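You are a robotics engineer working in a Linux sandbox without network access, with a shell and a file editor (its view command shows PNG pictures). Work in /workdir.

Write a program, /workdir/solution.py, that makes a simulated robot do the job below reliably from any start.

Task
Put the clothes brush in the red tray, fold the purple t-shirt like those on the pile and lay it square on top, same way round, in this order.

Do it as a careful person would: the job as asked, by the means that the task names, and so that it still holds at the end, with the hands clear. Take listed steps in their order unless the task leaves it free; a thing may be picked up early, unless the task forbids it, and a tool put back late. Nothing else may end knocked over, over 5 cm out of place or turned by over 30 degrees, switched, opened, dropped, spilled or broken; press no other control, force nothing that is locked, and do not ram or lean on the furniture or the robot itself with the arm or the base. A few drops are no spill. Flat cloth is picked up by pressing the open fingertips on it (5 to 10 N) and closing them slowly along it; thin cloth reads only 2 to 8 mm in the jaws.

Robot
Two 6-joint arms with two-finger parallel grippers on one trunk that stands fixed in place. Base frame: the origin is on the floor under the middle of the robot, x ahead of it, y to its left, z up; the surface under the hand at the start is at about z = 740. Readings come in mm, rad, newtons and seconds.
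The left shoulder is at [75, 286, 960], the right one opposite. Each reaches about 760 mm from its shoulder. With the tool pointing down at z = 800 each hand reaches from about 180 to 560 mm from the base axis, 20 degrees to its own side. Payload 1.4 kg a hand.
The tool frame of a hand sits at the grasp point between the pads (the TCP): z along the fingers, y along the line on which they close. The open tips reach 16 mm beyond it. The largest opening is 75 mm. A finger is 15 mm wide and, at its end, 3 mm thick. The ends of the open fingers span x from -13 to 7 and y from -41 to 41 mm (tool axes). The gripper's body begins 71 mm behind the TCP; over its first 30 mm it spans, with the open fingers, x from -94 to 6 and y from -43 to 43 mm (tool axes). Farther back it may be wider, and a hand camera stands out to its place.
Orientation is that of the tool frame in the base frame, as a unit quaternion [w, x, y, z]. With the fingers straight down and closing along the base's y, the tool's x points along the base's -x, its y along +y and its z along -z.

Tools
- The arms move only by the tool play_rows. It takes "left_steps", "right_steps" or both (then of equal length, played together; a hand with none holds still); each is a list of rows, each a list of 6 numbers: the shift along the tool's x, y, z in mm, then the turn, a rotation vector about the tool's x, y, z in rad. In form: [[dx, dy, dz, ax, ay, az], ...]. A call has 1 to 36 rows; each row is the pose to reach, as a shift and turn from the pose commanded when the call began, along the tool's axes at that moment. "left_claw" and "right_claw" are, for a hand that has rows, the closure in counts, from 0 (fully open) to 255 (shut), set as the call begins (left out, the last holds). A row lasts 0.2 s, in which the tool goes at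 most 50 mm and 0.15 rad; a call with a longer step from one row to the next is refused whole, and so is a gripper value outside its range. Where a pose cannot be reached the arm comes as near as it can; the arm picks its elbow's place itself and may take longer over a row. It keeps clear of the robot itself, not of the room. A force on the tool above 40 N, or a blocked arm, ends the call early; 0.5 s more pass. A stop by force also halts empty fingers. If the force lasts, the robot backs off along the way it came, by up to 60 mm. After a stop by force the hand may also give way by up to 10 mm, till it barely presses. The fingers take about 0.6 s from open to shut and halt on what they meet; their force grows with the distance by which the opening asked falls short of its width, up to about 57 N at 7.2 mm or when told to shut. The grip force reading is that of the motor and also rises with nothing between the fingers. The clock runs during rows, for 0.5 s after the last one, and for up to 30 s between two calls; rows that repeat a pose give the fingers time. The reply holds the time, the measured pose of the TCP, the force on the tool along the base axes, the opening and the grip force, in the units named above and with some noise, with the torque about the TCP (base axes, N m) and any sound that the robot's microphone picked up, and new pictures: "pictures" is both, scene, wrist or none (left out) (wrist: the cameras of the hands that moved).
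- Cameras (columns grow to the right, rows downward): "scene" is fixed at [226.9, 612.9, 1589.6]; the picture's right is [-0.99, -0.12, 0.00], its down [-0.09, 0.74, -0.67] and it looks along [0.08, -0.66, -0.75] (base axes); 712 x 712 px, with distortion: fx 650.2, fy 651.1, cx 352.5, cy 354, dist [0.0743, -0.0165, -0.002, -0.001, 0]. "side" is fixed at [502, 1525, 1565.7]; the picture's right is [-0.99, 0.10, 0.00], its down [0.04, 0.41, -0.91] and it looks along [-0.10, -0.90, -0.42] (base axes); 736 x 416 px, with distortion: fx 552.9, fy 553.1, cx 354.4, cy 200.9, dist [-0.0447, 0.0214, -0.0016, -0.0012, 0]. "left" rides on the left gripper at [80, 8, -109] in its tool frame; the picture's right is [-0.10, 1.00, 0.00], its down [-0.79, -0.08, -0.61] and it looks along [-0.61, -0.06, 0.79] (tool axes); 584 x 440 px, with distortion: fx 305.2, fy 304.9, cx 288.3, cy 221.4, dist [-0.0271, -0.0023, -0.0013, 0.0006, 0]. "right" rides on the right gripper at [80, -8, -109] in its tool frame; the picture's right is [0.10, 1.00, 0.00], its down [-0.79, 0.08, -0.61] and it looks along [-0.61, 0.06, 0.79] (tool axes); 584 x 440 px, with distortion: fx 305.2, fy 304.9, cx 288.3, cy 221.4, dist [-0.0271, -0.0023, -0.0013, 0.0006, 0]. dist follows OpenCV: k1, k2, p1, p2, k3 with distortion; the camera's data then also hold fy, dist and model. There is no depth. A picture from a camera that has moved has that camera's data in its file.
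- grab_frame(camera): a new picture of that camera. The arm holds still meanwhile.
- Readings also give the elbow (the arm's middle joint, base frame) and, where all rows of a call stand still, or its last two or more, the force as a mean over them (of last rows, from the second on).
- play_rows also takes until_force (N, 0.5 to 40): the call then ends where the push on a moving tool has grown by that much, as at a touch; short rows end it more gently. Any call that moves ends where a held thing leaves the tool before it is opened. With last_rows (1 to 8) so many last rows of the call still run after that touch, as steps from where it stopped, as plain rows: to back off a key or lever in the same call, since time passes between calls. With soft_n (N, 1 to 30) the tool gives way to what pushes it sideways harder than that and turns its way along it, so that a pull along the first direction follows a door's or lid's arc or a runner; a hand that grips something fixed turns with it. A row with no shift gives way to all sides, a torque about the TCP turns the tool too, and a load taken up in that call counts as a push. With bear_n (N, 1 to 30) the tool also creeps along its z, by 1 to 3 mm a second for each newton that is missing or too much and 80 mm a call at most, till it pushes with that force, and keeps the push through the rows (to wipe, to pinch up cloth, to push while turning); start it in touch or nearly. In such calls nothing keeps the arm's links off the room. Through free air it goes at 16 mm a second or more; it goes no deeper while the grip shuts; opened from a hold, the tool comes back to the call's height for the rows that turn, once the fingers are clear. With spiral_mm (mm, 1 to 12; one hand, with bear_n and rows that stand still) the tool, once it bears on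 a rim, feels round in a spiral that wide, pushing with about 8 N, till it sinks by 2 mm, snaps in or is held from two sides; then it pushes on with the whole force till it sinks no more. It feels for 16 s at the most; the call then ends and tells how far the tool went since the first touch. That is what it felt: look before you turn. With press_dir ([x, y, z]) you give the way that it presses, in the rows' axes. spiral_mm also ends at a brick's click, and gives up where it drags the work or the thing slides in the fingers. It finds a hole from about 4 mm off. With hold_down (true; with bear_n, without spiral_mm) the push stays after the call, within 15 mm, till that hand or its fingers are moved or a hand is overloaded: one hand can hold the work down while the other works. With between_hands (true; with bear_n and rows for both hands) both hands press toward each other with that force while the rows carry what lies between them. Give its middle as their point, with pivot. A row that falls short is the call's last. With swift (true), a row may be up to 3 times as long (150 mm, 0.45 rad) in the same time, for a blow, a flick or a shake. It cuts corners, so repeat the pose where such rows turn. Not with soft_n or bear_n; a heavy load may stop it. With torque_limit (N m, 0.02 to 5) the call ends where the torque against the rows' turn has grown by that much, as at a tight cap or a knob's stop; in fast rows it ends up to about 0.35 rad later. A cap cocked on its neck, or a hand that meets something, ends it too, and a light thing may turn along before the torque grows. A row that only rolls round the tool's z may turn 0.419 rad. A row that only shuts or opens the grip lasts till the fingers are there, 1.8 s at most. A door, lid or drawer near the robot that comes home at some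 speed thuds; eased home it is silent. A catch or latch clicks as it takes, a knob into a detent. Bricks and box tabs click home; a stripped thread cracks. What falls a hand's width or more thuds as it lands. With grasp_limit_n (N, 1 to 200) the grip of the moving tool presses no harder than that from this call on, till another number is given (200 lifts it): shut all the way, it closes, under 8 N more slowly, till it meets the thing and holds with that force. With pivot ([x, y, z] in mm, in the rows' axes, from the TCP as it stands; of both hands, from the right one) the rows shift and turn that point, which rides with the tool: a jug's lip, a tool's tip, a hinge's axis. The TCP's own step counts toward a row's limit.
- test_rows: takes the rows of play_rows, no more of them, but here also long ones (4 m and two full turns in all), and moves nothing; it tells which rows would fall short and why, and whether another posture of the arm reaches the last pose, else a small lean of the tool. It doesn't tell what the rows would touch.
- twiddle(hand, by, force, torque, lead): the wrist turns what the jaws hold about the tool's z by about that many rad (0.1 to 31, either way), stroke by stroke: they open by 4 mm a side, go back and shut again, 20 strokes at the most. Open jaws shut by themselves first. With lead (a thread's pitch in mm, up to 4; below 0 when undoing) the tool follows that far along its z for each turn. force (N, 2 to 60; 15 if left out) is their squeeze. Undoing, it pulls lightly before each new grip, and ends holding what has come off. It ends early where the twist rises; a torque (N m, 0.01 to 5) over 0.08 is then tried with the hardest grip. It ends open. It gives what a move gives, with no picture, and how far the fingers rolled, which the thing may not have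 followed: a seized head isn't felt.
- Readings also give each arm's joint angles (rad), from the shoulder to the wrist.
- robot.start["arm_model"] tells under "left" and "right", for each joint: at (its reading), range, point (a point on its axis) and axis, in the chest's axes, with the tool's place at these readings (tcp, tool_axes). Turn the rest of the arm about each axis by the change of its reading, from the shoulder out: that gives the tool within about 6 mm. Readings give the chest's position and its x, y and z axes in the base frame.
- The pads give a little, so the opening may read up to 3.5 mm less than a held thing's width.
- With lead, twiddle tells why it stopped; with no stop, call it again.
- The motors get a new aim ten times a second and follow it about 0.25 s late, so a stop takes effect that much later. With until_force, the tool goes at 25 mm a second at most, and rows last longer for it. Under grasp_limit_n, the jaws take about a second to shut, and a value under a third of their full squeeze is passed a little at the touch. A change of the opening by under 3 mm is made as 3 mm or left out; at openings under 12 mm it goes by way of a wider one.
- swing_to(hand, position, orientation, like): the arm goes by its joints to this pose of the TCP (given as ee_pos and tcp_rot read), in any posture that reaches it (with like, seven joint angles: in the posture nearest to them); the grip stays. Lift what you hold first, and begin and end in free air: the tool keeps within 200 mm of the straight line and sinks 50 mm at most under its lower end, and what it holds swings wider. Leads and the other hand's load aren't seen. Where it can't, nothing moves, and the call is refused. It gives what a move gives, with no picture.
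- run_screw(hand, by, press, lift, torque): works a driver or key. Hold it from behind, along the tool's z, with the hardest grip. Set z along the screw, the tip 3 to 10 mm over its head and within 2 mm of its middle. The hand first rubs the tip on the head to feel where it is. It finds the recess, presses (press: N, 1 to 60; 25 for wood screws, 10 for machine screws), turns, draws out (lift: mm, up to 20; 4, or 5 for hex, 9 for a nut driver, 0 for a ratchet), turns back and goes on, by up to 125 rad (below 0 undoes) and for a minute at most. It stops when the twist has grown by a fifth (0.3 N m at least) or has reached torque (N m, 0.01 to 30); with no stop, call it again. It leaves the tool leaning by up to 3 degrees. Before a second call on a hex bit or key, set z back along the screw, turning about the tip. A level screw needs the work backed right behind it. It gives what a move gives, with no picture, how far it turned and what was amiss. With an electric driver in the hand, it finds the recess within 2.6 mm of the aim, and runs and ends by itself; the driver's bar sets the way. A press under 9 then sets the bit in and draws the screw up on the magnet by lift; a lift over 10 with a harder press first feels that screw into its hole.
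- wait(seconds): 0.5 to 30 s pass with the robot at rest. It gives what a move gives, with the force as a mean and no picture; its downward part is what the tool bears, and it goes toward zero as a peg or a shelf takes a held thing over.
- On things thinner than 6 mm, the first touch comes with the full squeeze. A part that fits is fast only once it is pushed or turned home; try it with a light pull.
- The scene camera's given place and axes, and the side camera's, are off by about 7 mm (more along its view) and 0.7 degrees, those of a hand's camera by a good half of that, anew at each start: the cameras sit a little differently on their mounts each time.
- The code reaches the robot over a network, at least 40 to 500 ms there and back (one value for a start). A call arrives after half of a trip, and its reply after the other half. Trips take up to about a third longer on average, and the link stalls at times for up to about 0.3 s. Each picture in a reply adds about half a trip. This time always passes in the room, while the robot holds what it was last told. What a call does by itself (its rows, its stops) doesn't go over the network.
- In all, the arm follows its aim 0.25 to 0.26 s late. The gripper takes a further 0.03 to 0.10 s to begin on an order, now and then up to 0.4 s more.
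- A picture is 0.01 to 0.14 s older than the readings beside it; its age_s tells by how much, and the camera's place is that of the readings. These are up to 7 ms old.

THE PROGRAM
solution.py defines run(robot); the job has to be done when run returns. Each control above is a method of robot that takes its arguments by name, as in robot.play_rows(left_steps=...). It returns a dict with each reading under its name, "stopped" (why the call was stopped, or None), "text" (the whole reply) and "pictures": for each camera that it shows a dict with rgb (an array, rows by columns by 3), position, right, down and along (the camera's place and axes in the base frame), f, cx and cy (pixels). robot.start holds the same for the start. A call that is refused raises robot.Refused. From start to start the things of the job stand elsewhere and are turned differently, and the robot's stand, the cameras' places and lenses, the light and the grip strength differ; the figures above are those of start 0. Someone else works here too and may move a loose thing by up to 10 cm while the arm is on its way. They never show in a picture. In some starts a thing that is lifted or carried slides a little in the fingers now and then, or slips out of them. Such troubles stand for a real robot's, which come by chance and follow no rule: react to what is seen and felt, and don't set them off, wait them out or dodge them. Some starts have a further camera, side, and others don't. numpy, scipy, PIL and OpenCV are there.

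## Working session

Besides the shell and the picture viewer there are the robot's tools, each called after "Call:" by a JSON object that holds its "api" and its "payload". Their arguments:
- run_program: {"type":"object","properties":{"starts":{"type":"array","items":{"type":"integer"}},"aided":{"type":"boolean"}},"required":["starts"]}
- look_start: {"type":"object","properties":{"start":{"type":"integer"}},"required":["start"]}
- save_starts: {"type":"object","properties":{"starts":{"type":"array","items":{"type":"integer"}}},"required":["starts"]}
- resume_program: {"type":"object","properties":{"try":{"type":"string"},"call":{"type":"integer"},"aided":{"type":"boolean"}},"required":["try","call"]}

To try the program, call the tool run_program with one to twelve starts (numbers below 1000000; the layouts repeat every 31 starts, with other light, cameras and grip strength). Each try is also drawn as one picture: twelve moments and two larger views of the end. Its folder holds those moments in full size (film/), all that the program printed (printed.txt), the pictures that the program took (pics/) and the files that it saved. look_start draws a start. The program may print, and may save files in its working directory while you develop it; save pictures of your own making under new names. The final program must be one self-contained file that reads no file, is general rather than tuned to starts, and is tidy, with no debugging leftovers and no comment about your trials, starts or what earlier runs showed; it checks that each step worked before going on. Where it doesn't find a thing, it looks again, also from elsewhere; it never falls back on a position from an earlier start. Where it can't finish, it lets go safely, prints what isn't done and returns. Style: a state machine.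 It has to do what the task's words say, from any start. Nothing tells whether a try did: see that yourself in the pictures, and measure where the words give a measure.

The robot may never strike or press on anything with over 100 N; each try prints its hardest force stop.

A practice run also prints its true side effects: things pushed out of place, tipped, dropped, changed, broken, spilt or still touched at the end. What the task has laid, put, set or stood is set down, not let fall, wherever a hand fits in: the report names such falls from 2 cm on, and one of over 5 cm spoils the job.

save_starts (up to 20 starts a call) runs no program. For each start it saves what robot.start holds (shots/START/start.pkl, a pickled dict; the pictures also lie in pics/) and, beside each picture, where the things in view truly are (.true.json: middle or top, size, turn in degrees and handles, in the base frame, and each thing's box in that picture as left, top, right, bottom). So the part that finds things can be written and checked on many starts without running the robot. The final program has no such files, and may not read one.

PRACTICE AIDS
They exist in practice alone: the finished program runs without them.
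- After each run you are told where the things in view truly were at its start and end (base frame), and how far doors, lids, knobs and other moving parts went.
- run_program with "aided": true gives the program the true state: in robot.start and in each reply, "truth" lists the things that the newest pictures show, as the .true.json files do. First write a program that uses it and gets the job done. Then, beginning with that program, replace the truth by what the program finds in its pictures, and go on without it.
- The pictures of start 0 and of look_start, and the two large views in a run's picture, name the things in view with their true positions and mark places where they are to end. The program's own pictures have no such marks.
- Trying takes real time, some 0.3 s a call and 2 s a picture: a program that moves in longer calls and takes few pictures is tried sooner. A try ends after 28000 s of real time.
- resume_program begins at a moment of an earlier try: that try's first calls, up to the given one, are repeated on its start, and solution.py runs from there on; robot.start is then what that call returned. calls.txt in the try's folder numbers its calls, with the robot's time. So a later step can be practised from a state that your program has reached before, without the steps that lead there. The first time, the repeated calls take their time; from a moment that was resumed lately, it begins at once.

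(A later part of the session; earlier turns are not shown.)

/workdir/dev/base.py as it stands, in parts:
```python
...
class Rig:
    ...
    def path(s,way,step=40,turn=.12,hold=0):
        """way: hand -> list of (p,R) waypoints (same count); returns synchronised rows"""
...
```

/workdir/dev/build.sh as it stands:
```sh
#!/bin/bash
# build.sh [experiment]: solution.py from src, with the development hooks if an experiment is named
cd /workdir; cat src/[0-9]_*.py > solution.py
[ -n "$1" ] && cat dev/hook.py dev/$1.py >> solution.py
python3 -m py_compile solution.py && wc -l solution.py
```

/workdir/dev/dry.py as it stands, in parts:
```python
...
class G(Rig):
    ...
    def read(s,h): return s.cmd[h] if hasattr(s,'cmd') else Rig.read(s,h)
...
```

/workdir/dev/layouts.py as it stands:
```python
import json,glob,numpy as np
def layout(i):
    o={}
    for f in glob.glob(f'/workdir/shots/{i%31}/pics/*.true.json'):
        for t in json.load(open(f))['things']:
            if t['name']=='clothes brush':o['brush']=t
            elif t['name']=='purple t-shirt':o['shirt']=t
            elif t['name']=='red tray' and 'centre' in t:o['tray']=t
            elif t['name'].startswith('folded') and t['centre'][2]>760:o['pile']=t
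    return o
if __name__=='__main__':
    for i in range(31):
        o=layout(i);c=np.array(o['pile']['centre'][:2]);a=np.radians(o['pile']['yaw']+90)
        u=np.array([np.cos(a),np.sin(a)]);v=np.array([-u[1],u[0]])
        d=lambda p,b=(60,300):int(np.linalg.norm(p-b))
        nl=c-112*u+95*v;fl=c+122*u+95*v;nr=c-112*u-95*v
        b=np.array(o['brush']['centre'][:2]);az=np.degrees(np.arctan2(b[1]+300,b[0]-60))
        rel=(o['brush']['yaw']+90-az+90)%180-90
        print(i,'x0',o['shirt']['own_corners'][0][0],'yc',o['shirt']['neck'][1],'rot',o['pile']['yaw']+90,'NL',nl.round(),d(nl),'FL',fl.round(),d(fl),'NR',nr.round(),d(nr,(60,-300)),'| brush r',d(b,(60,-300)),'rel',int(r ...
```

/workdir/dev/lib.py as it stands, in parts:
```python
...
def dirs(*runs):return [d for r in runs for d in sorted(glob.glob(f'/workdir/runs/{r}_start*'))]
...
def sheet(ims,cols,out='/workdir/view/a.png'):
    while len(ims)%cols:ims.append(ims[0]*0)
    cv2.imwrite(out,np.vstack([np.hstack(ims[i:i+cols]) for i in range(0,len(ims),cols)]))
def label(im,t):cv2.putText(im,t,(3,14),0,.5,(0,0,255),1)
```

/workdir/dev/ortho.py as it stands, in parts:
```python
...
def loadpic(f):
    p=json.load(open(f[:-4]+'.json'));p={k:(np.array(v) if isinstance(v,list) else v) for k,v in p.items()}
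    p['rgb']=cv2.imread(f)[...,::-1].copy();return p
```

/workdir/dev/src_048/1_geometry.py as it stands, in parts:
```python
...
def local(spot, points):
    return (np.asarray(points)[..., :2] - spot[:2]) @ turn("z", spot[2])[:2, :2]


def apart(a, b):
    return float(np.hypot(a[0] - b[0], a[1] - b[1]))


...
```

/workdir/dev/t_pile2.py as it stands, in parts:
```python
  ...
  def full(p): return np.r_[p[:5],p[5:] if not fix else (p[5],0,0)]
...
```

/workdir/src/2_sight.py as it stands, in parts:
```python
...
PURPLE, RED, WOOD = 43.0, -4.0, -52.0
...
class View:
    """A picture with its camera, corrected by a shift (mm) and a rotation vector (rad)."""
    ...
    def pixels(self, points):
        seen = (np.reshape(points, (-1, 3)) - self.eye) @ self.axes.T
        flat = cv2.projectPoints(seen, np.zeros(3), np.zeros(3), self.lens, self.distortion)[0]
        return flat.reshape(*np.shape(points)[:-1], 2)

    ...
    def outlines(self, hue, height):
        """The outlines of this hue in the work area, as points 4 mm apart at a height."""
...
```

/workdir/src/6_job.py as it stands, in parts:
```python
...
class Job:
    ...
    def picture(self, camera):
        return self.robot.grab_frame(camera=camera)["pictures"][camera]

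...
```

View /workdir/view/a.png

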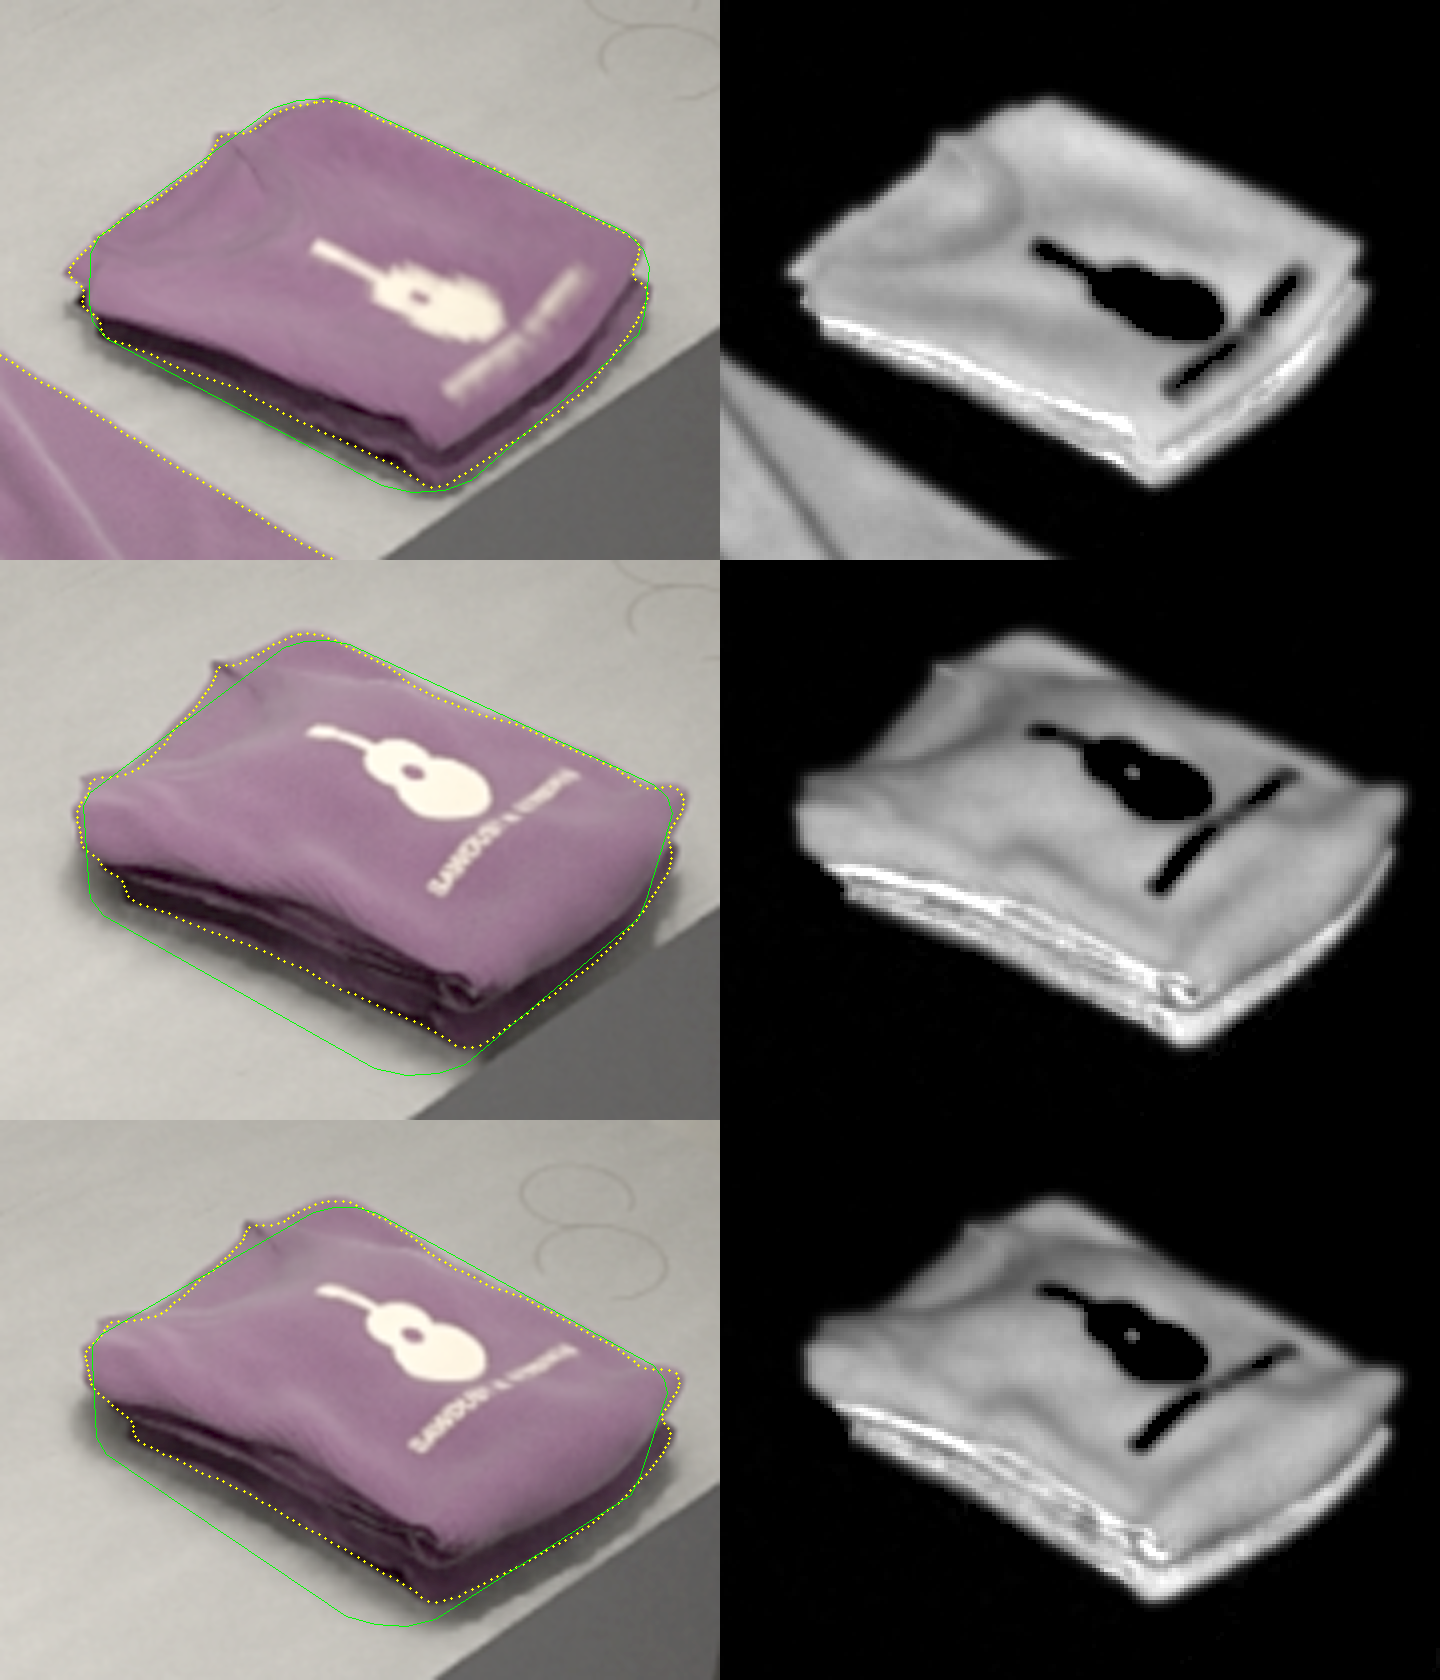

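```bash
cd /workdir; for r in 029 030 031 033 035 036 037 038 039 040 041 042 043 044 045; do python3 dev/hems.py $r 2>/dev/null| grep hang; done | cut -c1-140 | head -50; grep -h -A12 "STATE fold_onto" $(grep -l "top_z': 10" runs/04*/log.txt runs/03*/log.txt | tail -3) | grep -c truth;  grep -h "top_z': 10" runs/04*/log.txt runs/03*/log.txt | tail -12 | cut -c1-200
```

```text
029 2074      L strip w 152 v    9    9 du   7   3 | end v   41  -44 u  120  108 z 783 789 | hang u  128  132 v   24  -32
029 2075      L strip w 165 v    3  -24 du  -1  -6 | end v   48  -50 u  119  125 z 783 791 | hang u  124  127 v   26  -58
029 2076      L strip w 161 v   -6   -2 du  13  -2 | end v   26  -58 u  108  110 z 787 790 | hang u  125  123 v   17  -52
029 2077      L strip w 172 v   19    5 du  -6   3 | end v   59  -15 u  120  101 z 785 796 | hang u  128  114 v   41  -25
029 2078      R strip w 152 v    2   13 du -10  10 | end v   65   -1 u   92   90 z 788 786 | hang u  105  111 v   54    0
029 2079      L strip w 170 v    7    4 du   4   1 | end v   71  -51 u  117  109 z 785 791 | hang u  137  128 v   53  -47
029 2080      L strip w 154 v  -11    0 du   7  -4 | end v   39   -8 u  105   98 z 786 787 | hang u  127  117 v   30   -1
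029 2081      L strip w 146 v  -20   13 du   6   3 | end v    1  -11 u  105  100 z 791 788 | hang u  128  114 v  -17  -11
029 2082      R strip w 156 v   -1    1 du  -8   7 | end v   14  -32 u  115   86 z 789 790 | hang u  128  126 v    2  -38
029 2083      L strip w 157 v  -18    4 du   0  -5 | end v   45   -7 u  119  109 z 784 792 | hang u  131  119 v   29   -6
029 2084      R strip w 153 v   12   13 du -11  18 | end v   54   -8 u  105  108 z 793 789 | hang u  116  114 v   41   -2
029 2085      R strip w 144 v    4   24 du -10  14 | end v   42   -8 u  128  113 z 797 787 | hang u  131  124 v   27  -20
030 2086 88.0 R strip w 176 v   15  -10 du -10   3 | end v   89  -84 u  120  120 z 781 782 | hang u  136  137 v   68  -78
030 2087 88.0 L strip w 182 v   35  -11 du  -8  -3 | end v   85  -41 u  123  117 z 785 790 | hang u  135  127 v   80  -38
030 2088 94.0 R strip w 173 v   29   -9 du -12   3 | end v   94  -35 u  119  125 z 788 790 | hang u  125  133 v   86  -32
030 2089 88.0 L strip w 180 v   33  -13 du   2  12 | end v  113  -49 u  118   95 z 778 787 | hang u  129  113 v  100  -38
030 2090 88.0 L strip w 196 v   44  -34 du -10  -2 | end v   92  -56 u  115  117 z 796 793 | hang u  137  137 v   80  -57
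030 2091 94.0 R strip w 178 v   33  -14 du -10  -1 | end v   73  -29 u  111  121 z 787 786 | hang u  118  130 v   60  -30
030 2092 88.0 R strip w 169 v   16  -19 du  -9   1 | end v   52  -30 u  126  104 z 791 788 | hang u  123  116 v   37  -20
030 2093 88.0 L strip w 185 v   37  -33 du  -6   7 | end v   80  -64 u  118  117 z 794 792 | hang u  121  125 v   71  -52
030 2094 94.0 L strip w 196 v   55  -19 du -12  -1 | end v   90  -68 u  128  111 z 803 793 | hang u  129  129 v   85  -50
030 2095 88.0 L strip w 157 v    2    0 du  -1   2 | end v   42  -39 u  106  110 z 788 791 | hang u  119  128 v   33  -24
030 2096 88.0 R strip w 166 v   17   -6 du  -9   3 | end v   63  -33 u  121  114 z 780 791 | hang u  130  129 v   51  -29
030 2097 94.0 R strip w 184 v   39  -24 du -10   0 | end v   86  -66 u  118  105 z 788 790 | hang u  121  133 v   74  -51
0
   truth shirt {'own_corners': [[467.0, -132.0, 774.0], [491.0, -277.0, 778.0], [473.0, -165.0, 869.0], [505.0, -268.0, 920.0]], 'corners': [[447.0, -300.0, 794.0], [546.0, -291.0, 848.0], [516.0, -11
   truth shirt {'own_corners': [[478.0, -113.0, 774.0], [480.0, -232.0, 785.0], [487.0, -148.0, 871.0], [483.0, -211.0, 850.0]], 'corners': [[460.0, -288.0, 796.0], [537.0, -275.0, 837.0], [533.0, -87
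   truth shirt {'own_corners': [[517.0, -123.0, 772.0], [527.0, -242.0, 780.0], [530.0, -156.0, 883.0], [545.0, -250.0, 891.0]], 'corners': [[576.0, -302.0, 837.0], [586.0, -111.0, 854.0], [492.0, -10
   truth shirt {'own_corners': [[450.0, -96.0, 780.0], [454.0, -236.0, 792.0], [488.0, -177.0, 877.0], [464.0, -234.0, 874.0]], 'corners': [[411.0, -274.0, 805.0], [532.0, -290.0, 845.0], [511.0, -105
   truth shirt {'own_corners': [[502.0, -132.0, 783.0], [504.0, -270.0, 784.0], [517.0, -158.0, 882.0], [503.0, -255.0, 880.0]], 'corners': [[459.0, -297.0, 798.0], [541.0, -309.0, 835.0], [547.0, -12
   truth shirt {'own_corners': [[502.0, -149.0, 782.0], [520.0, -239.0, 792.0], [522.0, -170.0, 869.0], [540.0, -241.0, 878.0]], 'corners': [[510.0, -309.0, 802.0], [579.0, -318.0, 848.0], [547.0, -10
   truth shirt {'own_corners': [[486.0, -159.0, 786.0], [491.0, -217.0, 792.0], [497.0, -155.0, 880.0], [526.0, -248.0, 900.0]], 'corners': [[499.0, -287.0, 1023.0], [563.0, -270.0, 834.0], [538.0, -9
   truth shirt {'own_corners': [[442.0, -117.0, 781.0], [464.0, -239.0, 789.0], [466.0, -176.0, 878.0], [441.0, -197.0, 871.0]], 'corners': [[436.0, -288.0, 797.0], [518.0, -294.0, 847.0], [484.0, -77
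   truth shirt {'own_corners': [[506.0, -131.0, 775.0], [506.0, -266.0, 788.0], [528.0, -163.0, 896.0], [510.0, -261.0, 898.0]], 'corners': [[544.0, -310.0, 843.0], [579.0, -130.0, 858.0], [467.0, -12
   truth shirt {'own_corners': [[503.0, -166.0, 782.0], [516.0, -223.0, 781.0], [527.0, -159.0, 861.0], [518.0, -226.0, 858.0]], 'corners': [[472.0, -273.0, 790.0], [575.0, -302.0, 844.0], [542.0, -91
   truth shirt {'own_corners': [[514.0, -159.0, 774.0], [522.0, -240.0, 789.0], [526.0, -180.0, 862.0], [543.0, -254.0, 877.0]], 'corners': [[500.0, -305.0, 799.0], [585.0, -307.0, 842.0], [550.0, -10
   truth shirt {'own_corners': [[531.0, -135.0, 774.0], [552.0, -260.0, 791.0], [524.0, -209.0, 867.0], [562.0, -240.0, 868.0]], 'corners': [[512.0, -302.0, 800.0], [592.0, -302.0, 835.0], [588.0, -10
```

```bash
cd /workdir; dev/build.sh; python3 - <<'E'
import ast,re
s=open('/workdir/solution.py').read();t=ast.parse(s)
names=set()
for n in ast.walk(t):
    if isinstance(n,(ast.FunctionDef,ast.ClassDef)):names.add(n.name)
for n in t.body:
    if isinstance(n,ast.Assign):
        for x in ast.walk(n.targets[0]):
            if isinstance(x,ast.Name):names.add(x.id)
print('unused',[n for n in names if len(re.findall(r'\b'+n+r'\b',s))<2])
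print('long',[(i+1,len(l)) for i,l in enumerate(s.split('\n')) if len(l)>120])
print([l for l in s.split('\n') if '#' in l])
E
cp solution.py dev/clean_051.py; rm -rf dev/src_051; cp -r src dev/src_051
```

```text
1320 solution.py
unused []
long [(417, 121), (441, 122)]
['# ---------------------------------------------------------------- geometry', '# ---------------------------------------------------------------- sight', '# ---------------------------------------------------------------- motion', '# ---------------------------------------------------------------- plans for the brush', '# ---------------------------------------------------------------- plans for the shirt and the pile', "# By the side folded first, then by side: the crease's distance from the middle at shoulder and hem.", '# ---------------------------------------------------------------- the job', '    # ------------------------------------------------------------ looking', '    # ------------------------------------------------------------ the brush', '    # ------------------------------------------------------------ the shirt', '    # ------------------------------------------------------------ running']
```

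Call:
{"api": "run_program", "payload": {"starts": [5012,5013,5014,5015,5016,5017,5018,5019,5020,5021,5022,5023]}}

```text
start 5012: the program ran to its end; ended at 236 s after 123 calls; force stops 0; side effects: none; picture: runs/051_start5012/film.png
truly, at the start (base frame, mm): clothes brush middle [645.0, -378.0, 757.0], turned 109.0 degrees; red tray top [315.0, 345.0, 744.0], turned -90.0 degrees; purple t-shirt middle [444.0, 10.0, 742.0], its own corners (two of the hem, then the upper outer ends) [[184.0, 192.0, 742.0], [184.0, -172.0, 743.0], [571.0, -265.0, 743.0], [571.0, 284.0, 743.0]], the middle of its top edge [668.0, 10.0, 742.0], 100% lying open; folded purple t-shirt middle [323.0, -406.0, 771.0], turned -87.0 degrees; folded purple t-shirt middle [321.0, -401.0, 750.0], turned -90.0 degrees; red tray middle [315.0, 345.0, 754.0], turned -90.0 degrees
truly, at the end (base frame, mm): clothes brush middle [317.0, 349.0, 761.0], turned 89.0 degrees; red tray top [315.0, 345.0, 744.0], turned -90.0 degrees; purple t-shirt middle [319.0, -412.0, 794.0], its own corners (two of the hem, then the upper outer ends) [[446.0, -348.0, 791.0], [427.0, -463.0, 787.0], [375.0, -364.0, 799.0], [368.0, -452.0, 790.0]], the middle of its top edge [438.0, -420.0, 783.0], 26% lying open; folded purple t-shirt middle [324.0, -400.0, 771.0], turned -91.0 degrees; folded purple t-shirt middle [319.0, -405.0, 750.0], turned -92.0 degrees; red tray middle [315.0, 345.0, 754.0], turned -90.0 degrees
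Done.

start 5013: the program ran to its end; ended at 286 s after 139 calls; force stops 0; side effects: none; picture: runs/051_start5013/film.png
truly, at the start (base frame, mm): clothes brush middle [694.0, -274.0, 757.0], turned -179.0 degrees; red tray top [365.0, 395.0, 744.0], turned -90.0 degrees; purple t-shirt middle [494.0, 60.0, 742.0], its own corners (two of the hem, then the upper outer ends) [[234.0, 242.0, 742.0], [234.0, -122.0, 743.0], [621.0, -215.0, 743.0], [621.0, 334.0, 743.0]], the middle of its top edge [718.0, 60.0, 742.0], 100% lying open; folded purple t-shirt middle [377.0, -351.0, 771.0], turned -93.0 degrees; folded purple t-shirt middle [375.0, -351.0, 750.0], turned -96.0 degrees; red tray middle [365.0, 395.0, 754.0], turned -90.0 degrees
truly, at the end (base frame, mm): clothes brush middle [364.0, 396.0, 761.0], turned 89.0 degrees; red tray top [365.0, 395.0, 744.0], turned -90.0 degrees; purple t-shirt middle [370.0, -337.0, 796.0], its own corners (two of the hem, then the upper outer ends) [[483.0, -296.0, 786.0], [492.0, -390.0, 786.0], [421.0, -267.0, 796.0], [419.0, -396.0, 798.0]], the middle of its top edge [490.0, -338.0, 783.0], 25% lying open; red tray middle [365.0, 395.0, 754.0], turned -90.0 degrees; folded purple t-shirt middle [378.0, -338.0, 771.0], turned -95.0 degrees; folded purple t-shirt middle [375.0, -346.0, 750.0], turned -97.0 degrees
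Done.

start 5014: the program ran to its end; ended at 248 s after 121 calls; force stops 0; side effects: none; picture: runs/051_start5014/film.png
truly, at the start (base frame, mm): clothes brush middle [625.0, -340.0, 757.0], turned 141.0 degrees; red tray top [315.0, 345.0, 744.0], turned -90.0 degrees; purple t-shirt middle [444.0, 10.0, 742.0], its own corners (two of the hem, then the upper outer ends) [[184.0, 192.0, 742.0], [184.0, -172.0, 743.0], [571.0, -265.0, 743.0], [571.0, 284.0, 743.0]], the middle of its top edge [668.0, 10.0, 742.0], 100% lying open; folded purple t-shirt middle [335.0, -364.0, 771.0], turned -81.0 degrees; folded purple t-shirt middle [335.0, -354.0, 750.0], turned -83.0 degrees; red tray middle [315.0, 345.0, 754.0], turned -90.0 degrees
truly, at the end (base frame, mm): clothes brush middle [316.0, 347.0, 761.0], turned 90.0 degrees; red tray top [315.0, 345.0, 744.0], turned -90.0 degrees; purple t-shirt middle [331.0, -349.0, 793.0], its own corners (two of the hem, then the upper outer ends) [[433.0, -296.0, 787.0], [432.0, -346.0, 796.0], [383.0, -292.0, 803.0], [409.0, -356.0, 792.0]], the middle of its top edge [450.0, -335.0, 782.0], 27% lying open; red tray middle [315.0, 345.0, 754.0], turned -90.0 degrees; folded purple t-shirt middle [334.0, -351.0, 771.0], turned -84.0 degrees; folded purple t-shirt middle [334.0, -348.0, 750.0], turned -85.0 degrees
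Done.

start 5015: the program ran to its end; ended at 317 s after 132 calls; force stops 0; side effects: none; picture: runs/051_start5015/film.png
truly, at the start (base frame, mm): clothes brush middle [668.0, -212.0, 757.0], turned 177.0 degrees; red tray top [365.0, 445.0, 744.0], turned -90.0 degrees; purple t-shirt middle [494.0, 110.0, 742.0], its own corners (two of the hem, then the upper outer ends) [[234.0, 292.0, 742.0], [234.0, -72.0, 743.0], [621.0, -165.0, 743.0], [621.0, 384.0, 743.0]], the middle of its top edge [718.0, 110.0, 742.0], 100% lying open; folded purple t-shirt middle [378.0, -277.0, 771.0], turned -99.0 degrees; folded purple t-shirt middle [376.0, -280.0, 750.0], turned -101.0 degrees; red tray middle [365.0, 445.0, 754.0], turned -90.0 degrees
truly, at the end (base frame, mm): clothes brush middle [360.0, 449.0, 761.0], turned 89.0 degrees; red tray top [365.0, 445.0, 744.0], turned -90.0 degrees; purple t-shirt middle [371.0, -268.0, 794.0], its own corners (two of the hem, then the upper outer ends) [[491.0, -236.0, 785.0], [469.0, -305.0, 785.0], [441.0, -218.0, 800.0], [414.0, -318.0, 804.0]], the middle of its top edge [484.0, -287.0, 783.0], 26% lying open; red tray middle [365.0, 445.0, 754.0], turned -90.0 degrees; folded purple t-shirt middle [378.0, -264.0, 771.0], turned -101.0 degrees; folded purple t-shirt middle [375.0, -272.0, 750.0], turned -104.0 degrees
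Done.

start 5016: the program ran to its end; ended at 278 s after 129 calls; force stops 0; side effects: none; picture: runs/051_start5016/film.png
truly, at the start (base frame, mm): clothes brush middle [741.0, -464.0, 757.0], turned 170.0 degrees; red tray top [315.0, 295.0, 744.0], turned -90.0 degrees; purple t-shirt middle [444.0, -40.0, 742.0], its own corners (two of the hem, then the upper outer ends) [[184.0, 142.0, 742.0], [184.0, -222.0, 743.0], [571.0, -315.0, 743.0], [571.0, 234.0, 743.0]], the middle of its top edge [668.0, -40.0, 742.0], 100% lying open; folded purple t-shirt middle [350.0, -478.0, 771.0], turned -116.0 degrees; folded purple t-shirt middle [349.0, -469.0, 750.0], turned -119.0 degrees; red tray middle [315.0, 295.0, 754.0], turned -90.0 degrees
truly, at the end (base frame, mm): clothes brush middle [319.0, 293.0, 761.0], turned 91.0 degrees; red tray top [315.0, 295.0, 744.0], turned -90.0 degrees; purple t-shirt middle [335.0, -463.0, 794.0], its own corners (two of the hem, then the upper outer ends) [[457.0, -479.0, 783.0], [411.0, -538.0, 787.0], [418.0, -447.0, 808.0], [356.0, -542.0, 796.0]], the middle of its top edge [437.0, -522.0, 784.0], 26% lying open; folded purple t-shirt middle [345.0, -458.0, 771.0], turned -120.0 degrees; folded purple t-shirt middle [340.0, -456.0, 750.0], turned -121.0 degrees; red tray middle [315.0, 295.0, 754.0], turned -90.0 degrees
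Done.

start 5017: the program ran to its end; ended at 239 s after 122 calls; force stops 0; side effects: none; picture: runs/051_start5017/film.png
truly, at the start (base frame, mm): clothes brush middle [693.0, -445.0, 757.0], turned 32.0 degrees; red tray top [315.0, 295.0, 744.0], turned -90.0 degrees; purple t-shirt middle [444.0, -40.0, 742.0], its own corners (two of the hem, then the upper outer ends) [[184.0, 142.0, 742.0], [184.0, -222.0, 743.0], [571.0, -315.0, 743.0], [571.0, 234.0, 743.0]], the middle of its top edge [668.0, -40.0, 742.0], 100% lying open; folded purple t-shirt middle [324.0, -458.0, 771.0], turned -86.0 degrees; folded purple t-shirt middle [324.0, -452.0, 750.0], turned -89.0 degrees; red tray middle [315.0, 295.0, 754.0], turned -90.0 degrees
truly, at the end (base frame, mm): clothes brush middle [318.0, 297.0, 761.0], turned 90.0 degrees; red tray top [315.0, 295.0, 744.0], turned -90.0 degrees; purple t-shirt middle [313.0, -448.0, 794.0], its own corners (two of the hem, then the upper outer ends) [[415.0, -407.0, 804.0], [419.0, -458.0, 791.0], [382.0, -398.0, 805.0], [375.0, -506.0, 791.0]], the middle of its top edge [434.0, -445.0, 788.0], 25% lying open; folded purple t-shirt middle [324.0, -445.0, 771.0], turned -88.0 degrees; folded purple t-shirt middle [323.0, -448.0, 750.0], turned -89.0 degrees; red tray middle [315.0, 295.0, 754.0], turned -90.0 degrees
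Done.

start 5018: the program ran to its end; ended at 283 s after 124 calls; force stops 0; side effects: none; picture: runs/051_start5018/film.png
truly, at the start (base frame, mm): clothes brush middle [686.0, -221.0, 757.0], turned -138.0 degrees; red tray top [315.0, 445.0, 744.0], turned -90.0 degrees; purple t-shirt middle [444.0, 110.0, 742.0], its own corners (two of the hem, then the upper outer ends) [[184.0, 292.0, 742.0], [184.0, -72.0, 743.0], [571.0, -165.0, 743.0], [571.0, 384.0, 743.0]], the middle of its top edge [668.0, 110.0, 742.0], 100% lying open; red tray middle [315.0, 445.0, 754.0], turned -90.0 degrees; folded purple t-shirt middle [368.0, -321.0, 771.0], turned -92.0 degrees; folded purple t-shirt middle [365.0, -320.0, 750.0], turned -95.0 degrees
truly, at the end (base frame, mm): clothes brush middle [314.0, 444.0, 761.0], turned -91.0 degrees; red tray top [315.0, 445.0, 744.0], turned -90.0 degrees; purple t-shirt middle [363.0, -305.0, 794.0], its own corners (two of the hem, then the upper outer ends) [[486.0, -250.0, 787.0], [464.0, -332.0, 789.0], [432.0, -275.0, 798.0], [432.0, -354.0, 804.0]], the middle of its top edge [480.0, -311.0, 783.0], 27% lying open; red tray middle [315.0, 445.0, 754.0], turned -90.0 degrees; folded purple t-shirt middle [366.0, -307.0, 771.0], turned -94.0 degrees; folded purple t-shirt middle [363.0, -314.0, 750.0], turned -96.0 degrees
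Done.

start 5019: the program ran to its end; ended at 257 s after 126 calls; force stops 0; side effects: none; picture: runs/051_start5019/film.png
truly, at the start (base frame, mm): clothes brush middle [631.0, -391.0, 757.0], turned 55.0 degrees; red tray top [315.0, 345.0, 744.0], turned -90.0 degrees; purple t-shirt middle [444.0, 10.0, 742.0], its own corners (two of the hem, then the upper outer ends) [[184.0, 192.0, 742.0], [184.0, -172.0, 743.0], [571.0, -265.0, 743.0], [571.0, 284.0, 743.0]], the middle of its top edge [668.0, 10.0, 742.0], 100% lying open; folded purple t-shirt middle [310.0, -350.0, 771.0], turned -91.0 degrees; folded purple t-shirt middle [307.0, -348.0, 750.0], turned -93.0 degrees; red tray middle [315.0, 345.0, 754.0], turned -90.0 degrees
truly, at the end (base frame, mm): clothes brush middle [316.0, 346.0, 761.0], turned 90.0 degrees; red tray top [315.0, 345.0, 744.0], turned -90.0 degrees; purple t-shirt middle [310.0, -347.0, 794.0], its own corners (two of the hem, then the upper outer ends) [[433.0, -272.0, 784.0], [407.0, -402.0, 789.0], [363.0, -300.0, 802.0], [383.0, -388.0, 787.0]], the middle of its top edge [428.0, -358.0, 783.0], 27% lying open; folded purple t-shirt middle [312.0, -342.0, 771.0], turned -90.0 degrees; folded purple t-shirt middle [309.0, -346.0, 750.0], turned -92.0 degrees; red tray middle [315.0, 345.0, 754.0], turned -90.0 degrees
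Done.

start 5020: the program ran to its end; ended at 230 s after 121 calls; force stops 0; side effects: none; picture: runs/051_start5020/film.png
truly, at the start (base frame, mm): clothes brush middle [582.0, -345.0, 757.0], turned -12.0 degrees; red tray top [315.0, 345.0, 744.0], turned -90.0 degrees; purple t-shirt middle [444.0, 10.0, 742.0], its own corners (two of the hem, then the upper outer ends) [[184.0, 192.0, 742.0], [184.0, -172.0, 743.0], [571.0, -265.0, 743.0], [571.0, 284.0, 743.0]], the middle of its top edge [668.0, 10.0, 742.0], 100% lying open; folded purple t-shirt middle [324.0, -419.0, 771.0], turned -82.0 degrees; folded purple t-shirt middle [324.0, -411.0, 750.0], turned -85.0 degrees; red tray middle [315.0, 345.0, 754.0], turned -90.0 degrees
truly, at the end (base frame, mm): clothes brush middle [316.0, 342.0, 761.0], turned -90.0 degrees; red tray top [315.0, 345.0, 744.0], turned -90.0 degrees; purple t-shirt middle [317.0, -414.0, 794.0], its own corners (two of the hem, then the upper outer ends) [[434.0, -342.0, 784.0], [414.0, -420.0, 792.0], [402.0, -392.0, 795.0], [386.0, -439.0, 791.0]], the middle of its top edge [433.0, -398.0, 783.0], 27% lying open; folded purple t-shirt middle [323.0, -403.0, 771.0], turned -85.0 degrees; folded purple t-shirt middle [323.0, -404.0, 750.0], turned -86.0 degrees; red tray middle [315.0, 345.0, 754.0], turned -90.0 degrees
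Done.

start 5021: the program ran to its end; ended at 230 s after 122 calls; force stops 0; side effects: none; picture: runs/051_start5021/film.png
truly, at the start (base frame, mm): clothes brush middle [662.0, -455.0, 757.0], turned -54.0 degrees; red tray top [315.0, 245.0, 744.0], turned -90.0 degrees; purple t-shirt middle [444.0, -90.0, 742.0], its own corners (two of the hem, then the upper outer ends) [[184.0, 92.0, 742.0], [184.0, -272.0, 743.0], [571.0, -365.0, 743.0], [571.0, 184.0, 743.0]], the middle of its top edge [668.0, -90.0, 742.0], 100% lying open; red tray middle [315.0, 245.0, 754.0], turned -90.0 degrees; folded purple t-shirt middle [411.0, -516.0, 771.0], turned -74.0 degrees; folded purple t-shirt middle [410.0, -507.0, 750.0], turned -77.0 degrees
truly, at the end (base frame, mm): clothes brush middle [318.0, 243.0, 761.0], turned -91.0 degrees; red tray top [315.0, 245.0, 744.0], turned -90.0 degrees; purple t-shirt middle [398.0, -513.0, 794.0], its own corners (two of the hem, then the upper outer ends) [[499.0, -446.0, 786.0], [505.0, -522.0, 795.0], [456.0, -461.0, 793.0], [450.0, -519.0, 789.0]], the middle of its top edge [519.0, -486.0, 783.0], 28% lying open; folded purple t-shirt middle [404.0, -501.0, 771.0], turned -77.0 degrees; folded purple t-shirt middle [409.0, -501.0, 750.0], turned -77.0 degrees; red tray middle [315.0, 245.0, 754.0], turned -90.0 degrees
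Done.

start 5022: the program ran to its end; ended at 248 s after 129 calls; force stops 0; side effects: none; picture: runs/051_start5022/film.png
truly, at the start (base frame, mm): clothes brush middle [711.0, -438.0, 757.0], turned -27.0 degrees; red tray top [315.0, 295.0, 744.0], turned -90.0 degrees; purple t-shirt middle [444.0, -40.0, 742.0], its own corners (two of the hem, then the upper outer ends) [[184.0, 142.0, 742.0], [184.0, -222.0, 743.0], [571.0, -315.0, 743.0], [571.0, 234.0, 743.0]], the middle of its top edge [668.0, -40.0, 742.0], 100% lying open; folded purple t-shirt middle [428.0, -477.0, 771.0], turned -96.0 degrees; folded purple t-shirt middle [425.0, -478.0, 750.0], turned -99.0 degrees; red tray middle [315.0, 295.0, 754.0], turned -90.0 degrees
truly, at the end (base frame, mm): clothes brush middle [314.0, 294.0, 761.0], turned -91.0 degrees; red tray top [315.0, 295.0, 744.0], turned -90.0 degrees; purple t-shirt middle [417.0, -467.0, 793.0], its own corners (two of the hem, then the upper outer ends) [[544.0, -411.0, 788.0], [520.0, -540.0, 787.0], [485.0, -460.0, 794.0], [472.0, -502.0, 787.0]], the middle of its top edge [538.0, -484.0, 783.0], 29% lying open; folded purple t-shirt middle [423.0, -466.0, 771.0], turned -99.0 degrees; folded purple t-shirt middle [420.0, -477.0, 750.0], turned -100.0 degrees; red tray middle [315.0, 295.0, 754.0], turned -90.0 degrees
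Done.

start 5023: the program ran to its end; ended at 259 s after 123 calls; force stops 0; side effects: none; picture: runs/051_start5023/film.png
truly, at the start (base frame, mm): clothes brush middle [625.0, -345.0, 757.0], turned 123.0 degrees; red tray top [315.0, 445.0, 744.0], turned -90.0 degrees; purple t-shirt middle [444.0, 110.0, 742.0], its own corners (two of the hem, then the upper outer ends) [[184.0, 292.0, 742.0], [184.0, -72.0, 743.0], [571.0, -165.0, 743.0], [571.0, 384.0, 743.0]], the middle of its top edge [668.0, 110.0, 742.0], 100% lying open; folded purple t-shirt middle [356.0, -301.0, 771.0], turned -107.0 degrees; folded purple t-shirt middle [355.0, -299.0, 750.0], turned -109.0 degrees; red tray middle [315.0, 445.0, 754.0], turned -90.0 degrees
truly, at the end (base frame, mm): clothes brush middle [318.0, 443.0, 761.0], turned 90.0 degrees; red tray top [315.0, 445.0, 744.0], turned -90.0 degrees; purple t-shirt middle [348.0, -292.0, 794.0], its own corners (two of the hem, then the upper outer ends) [[452.0, -322.0, 786.0], [446.0, -339.0, 787.0], [421.0, -263.0, 795.0], [378.0, -373.0, 803.0]], the middle of its top edge [467.0, -324.0, 783.0], 25% lying open; red tray middle [315.0, 445.0, 754.0], turned -90.0 degrees; folded purple t-shirt middle [355.0, -291.0, 771.0], turned -107.0 degrees; folded purple t-shirt middle [352.0, -294.0, 750.0], turned -110.0 degrees
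Done.
```

```bash
cd /workdir; ls runs/051_start5012 runs/051_start5012/film runs/051_start5012/pics | head -80; cat dev/last.sh; cat dev/seq.py | head -30
```

```text
runs/051_start5012:
calls.txt
film
film.png
pics
printed.txt
solution.py

runs/051_start5012/film:
00_0s.png
01_17s.png
02_36s.png
03_48s.png
04_72s.png
05_86s.png
06_99s.png
07_122s.png
08_142s.png
09_172s.png
10_219s.png
11_236s.png

runs/051_start5012/pics:
000_left.json
000_left.png
000_right.json
000_right.png
000_scene.json
000_scene.png
000_side.json
000_side.png
002_scene.json
002_scene.png
005_left.json
005_left.png
011_scene.json
011_scene.png
017_scene.json
017_scene.png
021_right.json
021_right.png
027_scene.json
027_scene.png
033_scene.json
033_scene.png
037_scene.json
037_scene.png
040_scene.json
040_scene.png
041_right.json
041_right.png
052_scene.json
052_scene.png
054_scene.json
054_scene.png
055_left.json
055_left.png
062_scene.json
062_scene.png
068_scene.json
068_scene.png
069_scene.json
069_scene.png
072_scene.json
072_scene.png
082_scene.json
082_scene.png
084_scene.json
084_scene.png
094_scene.json
094_scene.png
096_scene.json
096_scene.png
105_scene.json
105_scene.png
107_scene.json
107_scene.png
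134_scene.json
134_scene.png
136_scene.json
#!/bin/bash
# last.sh run cam [k]: k-th last picture of that camera for each start of a run, in start order
k=${3:-1}
for d in $(ls -d /workdir/runs/$1_start* | sort -t t -k3 -n); do ls $d/pics/*_$2.png | tail -n $k | head -1; done
"""seq.py RUN...: every close-up of these runs, in a row per run"""
import sys,pickle;sys.path.insert(0,'/workdir/dev')
from lib import *
ims=[];S=1.1;N=0
for d in dirs(*sys.argv[1:]):
    fs=sorted(glob.glob(d+'/top*.pkl'));N=max(N,len(fs))
    for f in fs:
        o=pickle.load(open(f,'rb'));v=View(o['pic'],o['c']);T=o['truth']
        top=[t for t in T if 'folded' in t['name'] and 'centre' in t and t['centre'][2]>765];sh=[t for t in T if 'neck' in t][0]
        spot=np.r_[top[0]['centre'][:2],top[0]['yaw']+90] if top else o['spot']
        U,V=np.meshgrid(np.arange(170,-170,-1/S),np.arange(165,-165,-1/S),indexing='ij')
        P=np.concatenate([spot[:2]+np.stack([U,V],-1)@turn('z',spot[2])[:2,:2].T,np.full(U.shape+(1,),792.)],-1)
        im=v.sample(v.picture['rgb'],P)[...,::-1].astype(np.float32)
        m=v.sample(v.strength(PURPLE),P)>.25;m=cv2.morphologyEx(m.astype(np.uint8),cv2.MORPH_OPEN,np.ones((3,3)))>0
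        c=im[120:270,120:260];im=(np.clip(im/np.percentile(c,97)*.8,0,1)**.8*255).astype(np.uint8).copy()
        px=lambda u,w:(int(round((165-w)*S)),int(round((170-u)*S)))
        cv2.rectangle(im,px(122,107.5),px(-122,-107.5),(0,255,0),1)
        for c in sh['own_corners']:cv2.circle(im,px(*local(spot,np.array(c))),2,(0,0,255),-1)
        label(im,'%s box %d (%d %d) top %d'%(d[-4:],np.ptp(V[m]),V[m].max(),V[m].min(),sh['top_z']));ims.append(im)
sheet(ims,min(N,5))
```

```bash
cd /workdir; cat > dev/ends.py <<'E'
"""ends.py RUN: the stack in the last scene picture of each try, enlarged"""
import sys;sys.path.insert(0,'/workdir/dev')
from lib import *
ims=[]
for d in dirs(*sys.argv[1:]):
    v=View(loadpic(sorted(glob.glob(d+'/pics/*_scene.png'))[-1]),np.zeros(6))
    o=max(v.outlines(PURPLE,775),key=len);c=o.mean(0)
    px=v.pixels(np.c_[o,np.full(len(o),775)]);m=(px.max(0)+px.min(0))/2;w=np.ptp(px,axis=0).max()*.62
    M=np.array([[190/w,0,190-m[0]*190/w],[0,190/w,160-m[1]*190/w]])
    im=cv2.warpAffine(v.picture['rgb'][...,::-1],M,(380,320),flags=cv2.INTER_CUBIC).astype(np.float32)
    im=(np.clip(im/np.percentile(im,90)*.9,0,1)**.7*255).astype(np.uint8).copy();label(im,d[-4:]);ims.append(im)
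sheet(ims,4)
E
python3 dev/ends.py 051
cat > dev/endnum.py <<'E'
"""stdin rows: start, home xy yaw, end pile xy yaw, shirt middle, hem L xyz, hem R xyz, neck xy"""
import sys;sys.path.insert(0,'/workdir/dev')
from lib import *
for l in sys.stdin:
    a=np.array(l.split(),float);home,pile=a[1:4]+(0,0,90),a[4:7]+(0,0,90)
    print(int(a[0]),'pile off %2d mm %3d deg'%(apart(home,pile),pile[2]-home[2]),'| middle',local(pile,a[7:9]).round(),'| hem',local(pile,a[9:11]).round(),a[11],local(pile,a[12:14]).round(),a[14],'| neck',local(pile,a[15:17]).round())
E
python3 dev/endnum.py <<'E'
5012 323 -406 -87 324 -400 -91 319 -412 446 -348 791 427 -463 787 438 -420
5013 377 -351 -93 378 -338 -95 370 -337 483 -296 786 492 -390 786 490 -338
5014 335 -364 -81 334 -351 -84 331 -349 433 -296 787 432 -346 796 450 -335
5015 378 -277 -99 378 -264 -101 371 -268 491 -236 785 469 -305 785 484 -287
5016 350 -478 -116 345 -458 -120 335 -463 457 -479 783 411 -538 787 437 -522
5017 324 -458 -86 324 -445 -88 313 -448 415 -407 804 419 -458 791 434 -445
5018 368 -321 -92 366 -307 -94 363 -305 486 -250 787 464 -332 789 480 -311
5019 310 -350 -91 312 -342 -90 310 -347 433 -272 784 407 -402 789 428 -358
5020 324 -419 -82 323 -403 -85 317 -414 434 -342 784 414 -420 792 433 -398
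5021 411 -516 -74 404 -501 -77 398 -513 499 -446 786 505 -522 795 519 -486
5022 428 -477 -96 423 -466 -99 417 -467 544 -411 788 520 -540 787 538 -484
5023 356 -301 -107 355 -291 -107 348 -292 452 -322 786 446 -339 787 467 -324
E
```

```text
5012 pile off  6 mm  -4 deg | middle [ -5. -12.] | hem [121.  54.] 791.0 [104. -61.] 787.0 | neck [114. -18.]
5013 pile off 13 mm  -2 deg | middle [-8.  0.] | hem [101.  51.] 786.0 [118. -42.] 786.0 | neck [112.  10.]
5014 pile off 13 mm  -3 deg | middle [-3.  2.] | hem [104.  44.] 787.0 [98. -5.] 796.0 | neck [117.   4.]
5015 pile off 13 mm  -2 deg | middle [-6. -5.] | hem [106.  49.] 785.0 [ 97. -23.] 785.0 | neck [108.  -2.]
5016 pile off 20 mm  -4 deg | middle [-6. -9.] | hem [107.  38.] 783.0 [ 97. -36.] 787.0 | neck [112.  -9.]
5017 pile off 13 mm  -2 deg | middle [-11.  -3.] | hem [92. 35.] 804.0 [ 94. -16.] 791.0 | neck [110.  -4.]
5018 pile off 14 mm  -2 deg | middle [-3.  2.] | hem [116.  65.] 787.0 [100. -18.] 789.0 | neck [114.   4.]
5019 pile off  8 mm   1 deg | middle [-2. -5.] | hem [121.  70.] 784.0 [ 95. -60.] 789.0 | neck [116. -16.]
5020 pile off 16 mm  -3 deg | middle [ -7. -10.] | hem [116.  51.] 784.0 [ 89. -25.] 792.0 | neck [110.  -5.]
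5021 pile off 16 mm  -3 deg | middle [ -9. -10.] | hem [105.  32.] 786.0 [ 94. -43.] 795.0 | neck [115. -11.]
5022 pile off 12 mm  -3 deg | middle [-6. -2.] | hem [111.  73.] 788.0 [107. -58.] 787.0 | neck [116.   0.]
5023 pile off 10 mm   0 deg | middle [-6. -3.] | hem [102.  -1.] 786.0 [101. -19.] 787.0 | neck [117.   1.]
```

View /workdir/view/a.png

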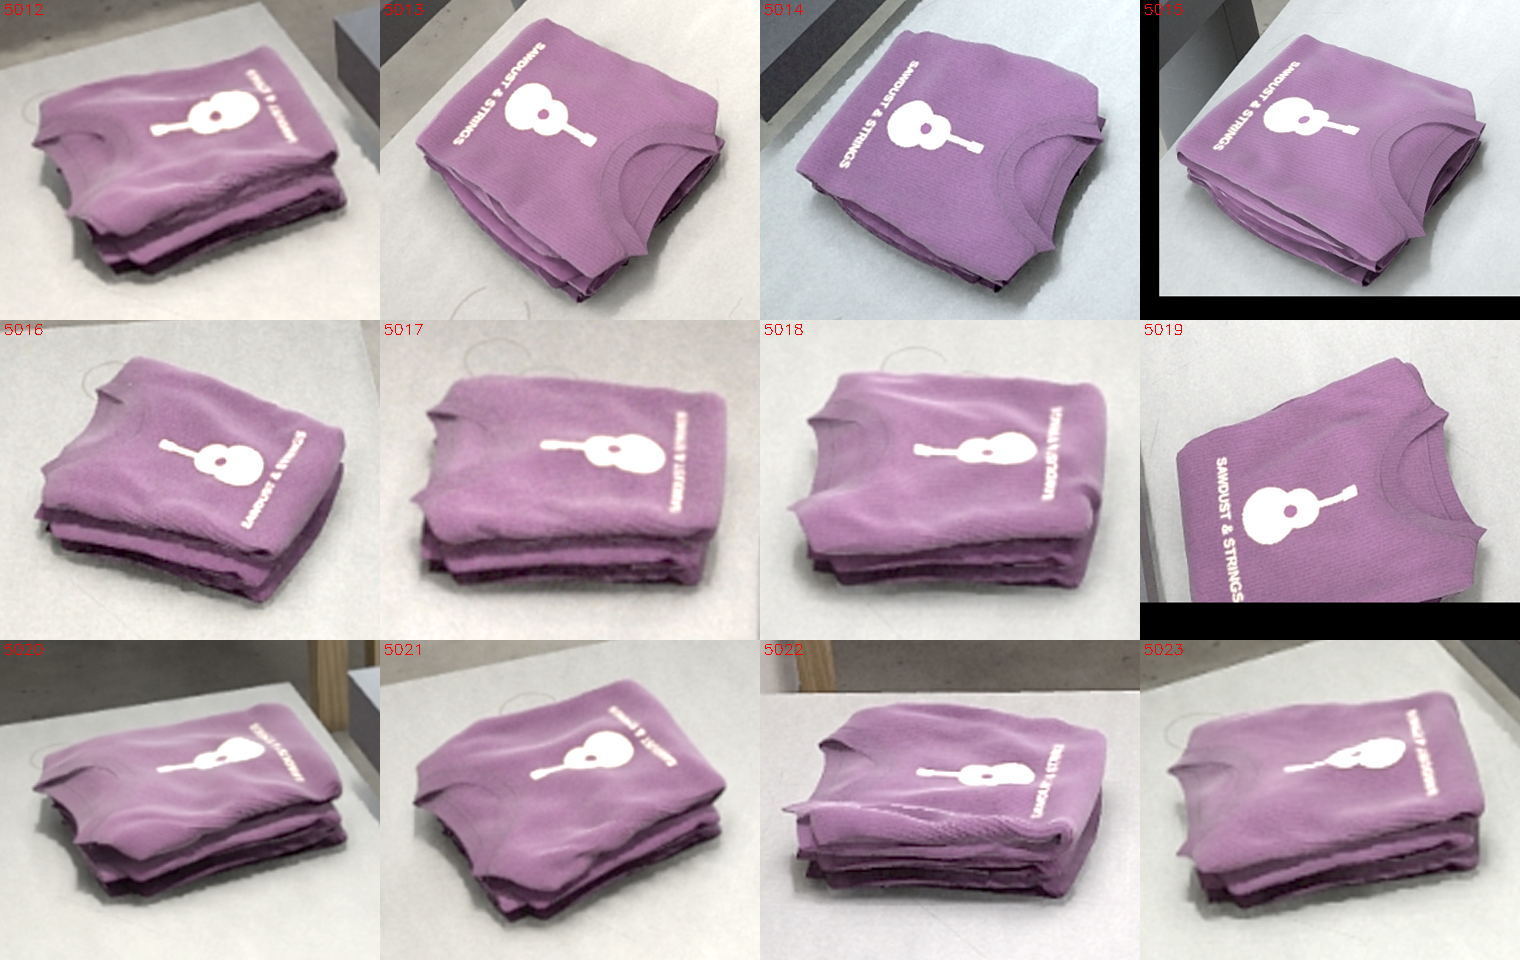

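```bash
cd /workdir; ls runs/051_start5022/pics/*_scene.png runs/051_start5022/film; cat > /tmp/t.py <<'E'
import sys;sys.path.insert(0,'/workdir/dev')
from lib import *
d=dirs('051')[10];fs=sorted(glob.glob(d+'/pics/*_scene.png'));ims=[]
for f,c,w in((fs[-7],(430,20,750),300),(fs[-4],(365,-215,780),190),(fs[-1],(420,-470,780),190)):
    v=View(loadpic(f),np.zeros(6));m=v.pixels(np.array(c,float));w=w*v.lens[0,0]/np.linalg.norm(v.eye-c)
    M=np.array([[330/w,0,330-m[0]*330/w],[0,330/w,250-m[1]*330/w]])
    im=cv2.warpAffine(v.picture['rgb'][...,::-1],M,(660,500),flags=cv2.INTER_CUBIC).astype(np.float32)
    ims.append((np.clip(im/np.percentile(im,90)*.9,0,1)**.7*255).astype(np.uint8));print(v.eye)
ims.append(cv2.resize(cv2.imread(d+'/film.png')[600:,:640],(660,500)))
sheet(ims,2)
E
python3 /tmp/t.py
```

```text
runs/051_start5022/pics/000_scene.png
runs/051_start5022/pics/002_scene.png
runs/051_start5022/pics/011_scene.png
runs/051_start5022/pics/017_scene.png
runs/051_start5022/pics/027_scene.png
runs/051_start5022/pics/033_scene.png
runs/051_start5022/pics/037_scene.png
runs/051_start5022/pics/040_scene.png
runs/051_start5022/pics/047_scene.png
runs/051_start5022/pics/050_scene.png
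runs/051_start5022/pics/063_scene.png
runs/051_start5022/pics/065_scene.png
runs/051_start5022/pics/072_scene.png
runs/051_start5022/pics/078_scene.png
runs/051_start5022/pics/079_scene.png
runs/051_start5022/pics/081_scene.png
runs/051_start5022/pics/091_scene.png
runs/051_start5022/pics/093_scene.png
runs/051_start5022/pics/102_scene.png
runs/051_start5022/pics/104_scene.png
runs/051_start5022/pics/113_scene.png
runs/051_start5022/pics/115_scene.png
runs/051_start5022/pics/142_scene.png
runs/051_start5022/pics/144_scene.png
runs/051_start5022/pics/153_scene.png
runs/051_start5022/pics/154_scene.png

runs/051_start5022/film:
00_0s.png
01_17s.png
02_42s.png
03_54s.png
04_71s.png
05_90s.png
06_111s.png
07_134s.png
08_174s.png
09_213s.png
10_248s.png
11_248s.png
[ 325.3  712.6 1490.2]
[ 325.3  712.6 1490.2]
[ 325.3  712.6 1490.2]
```

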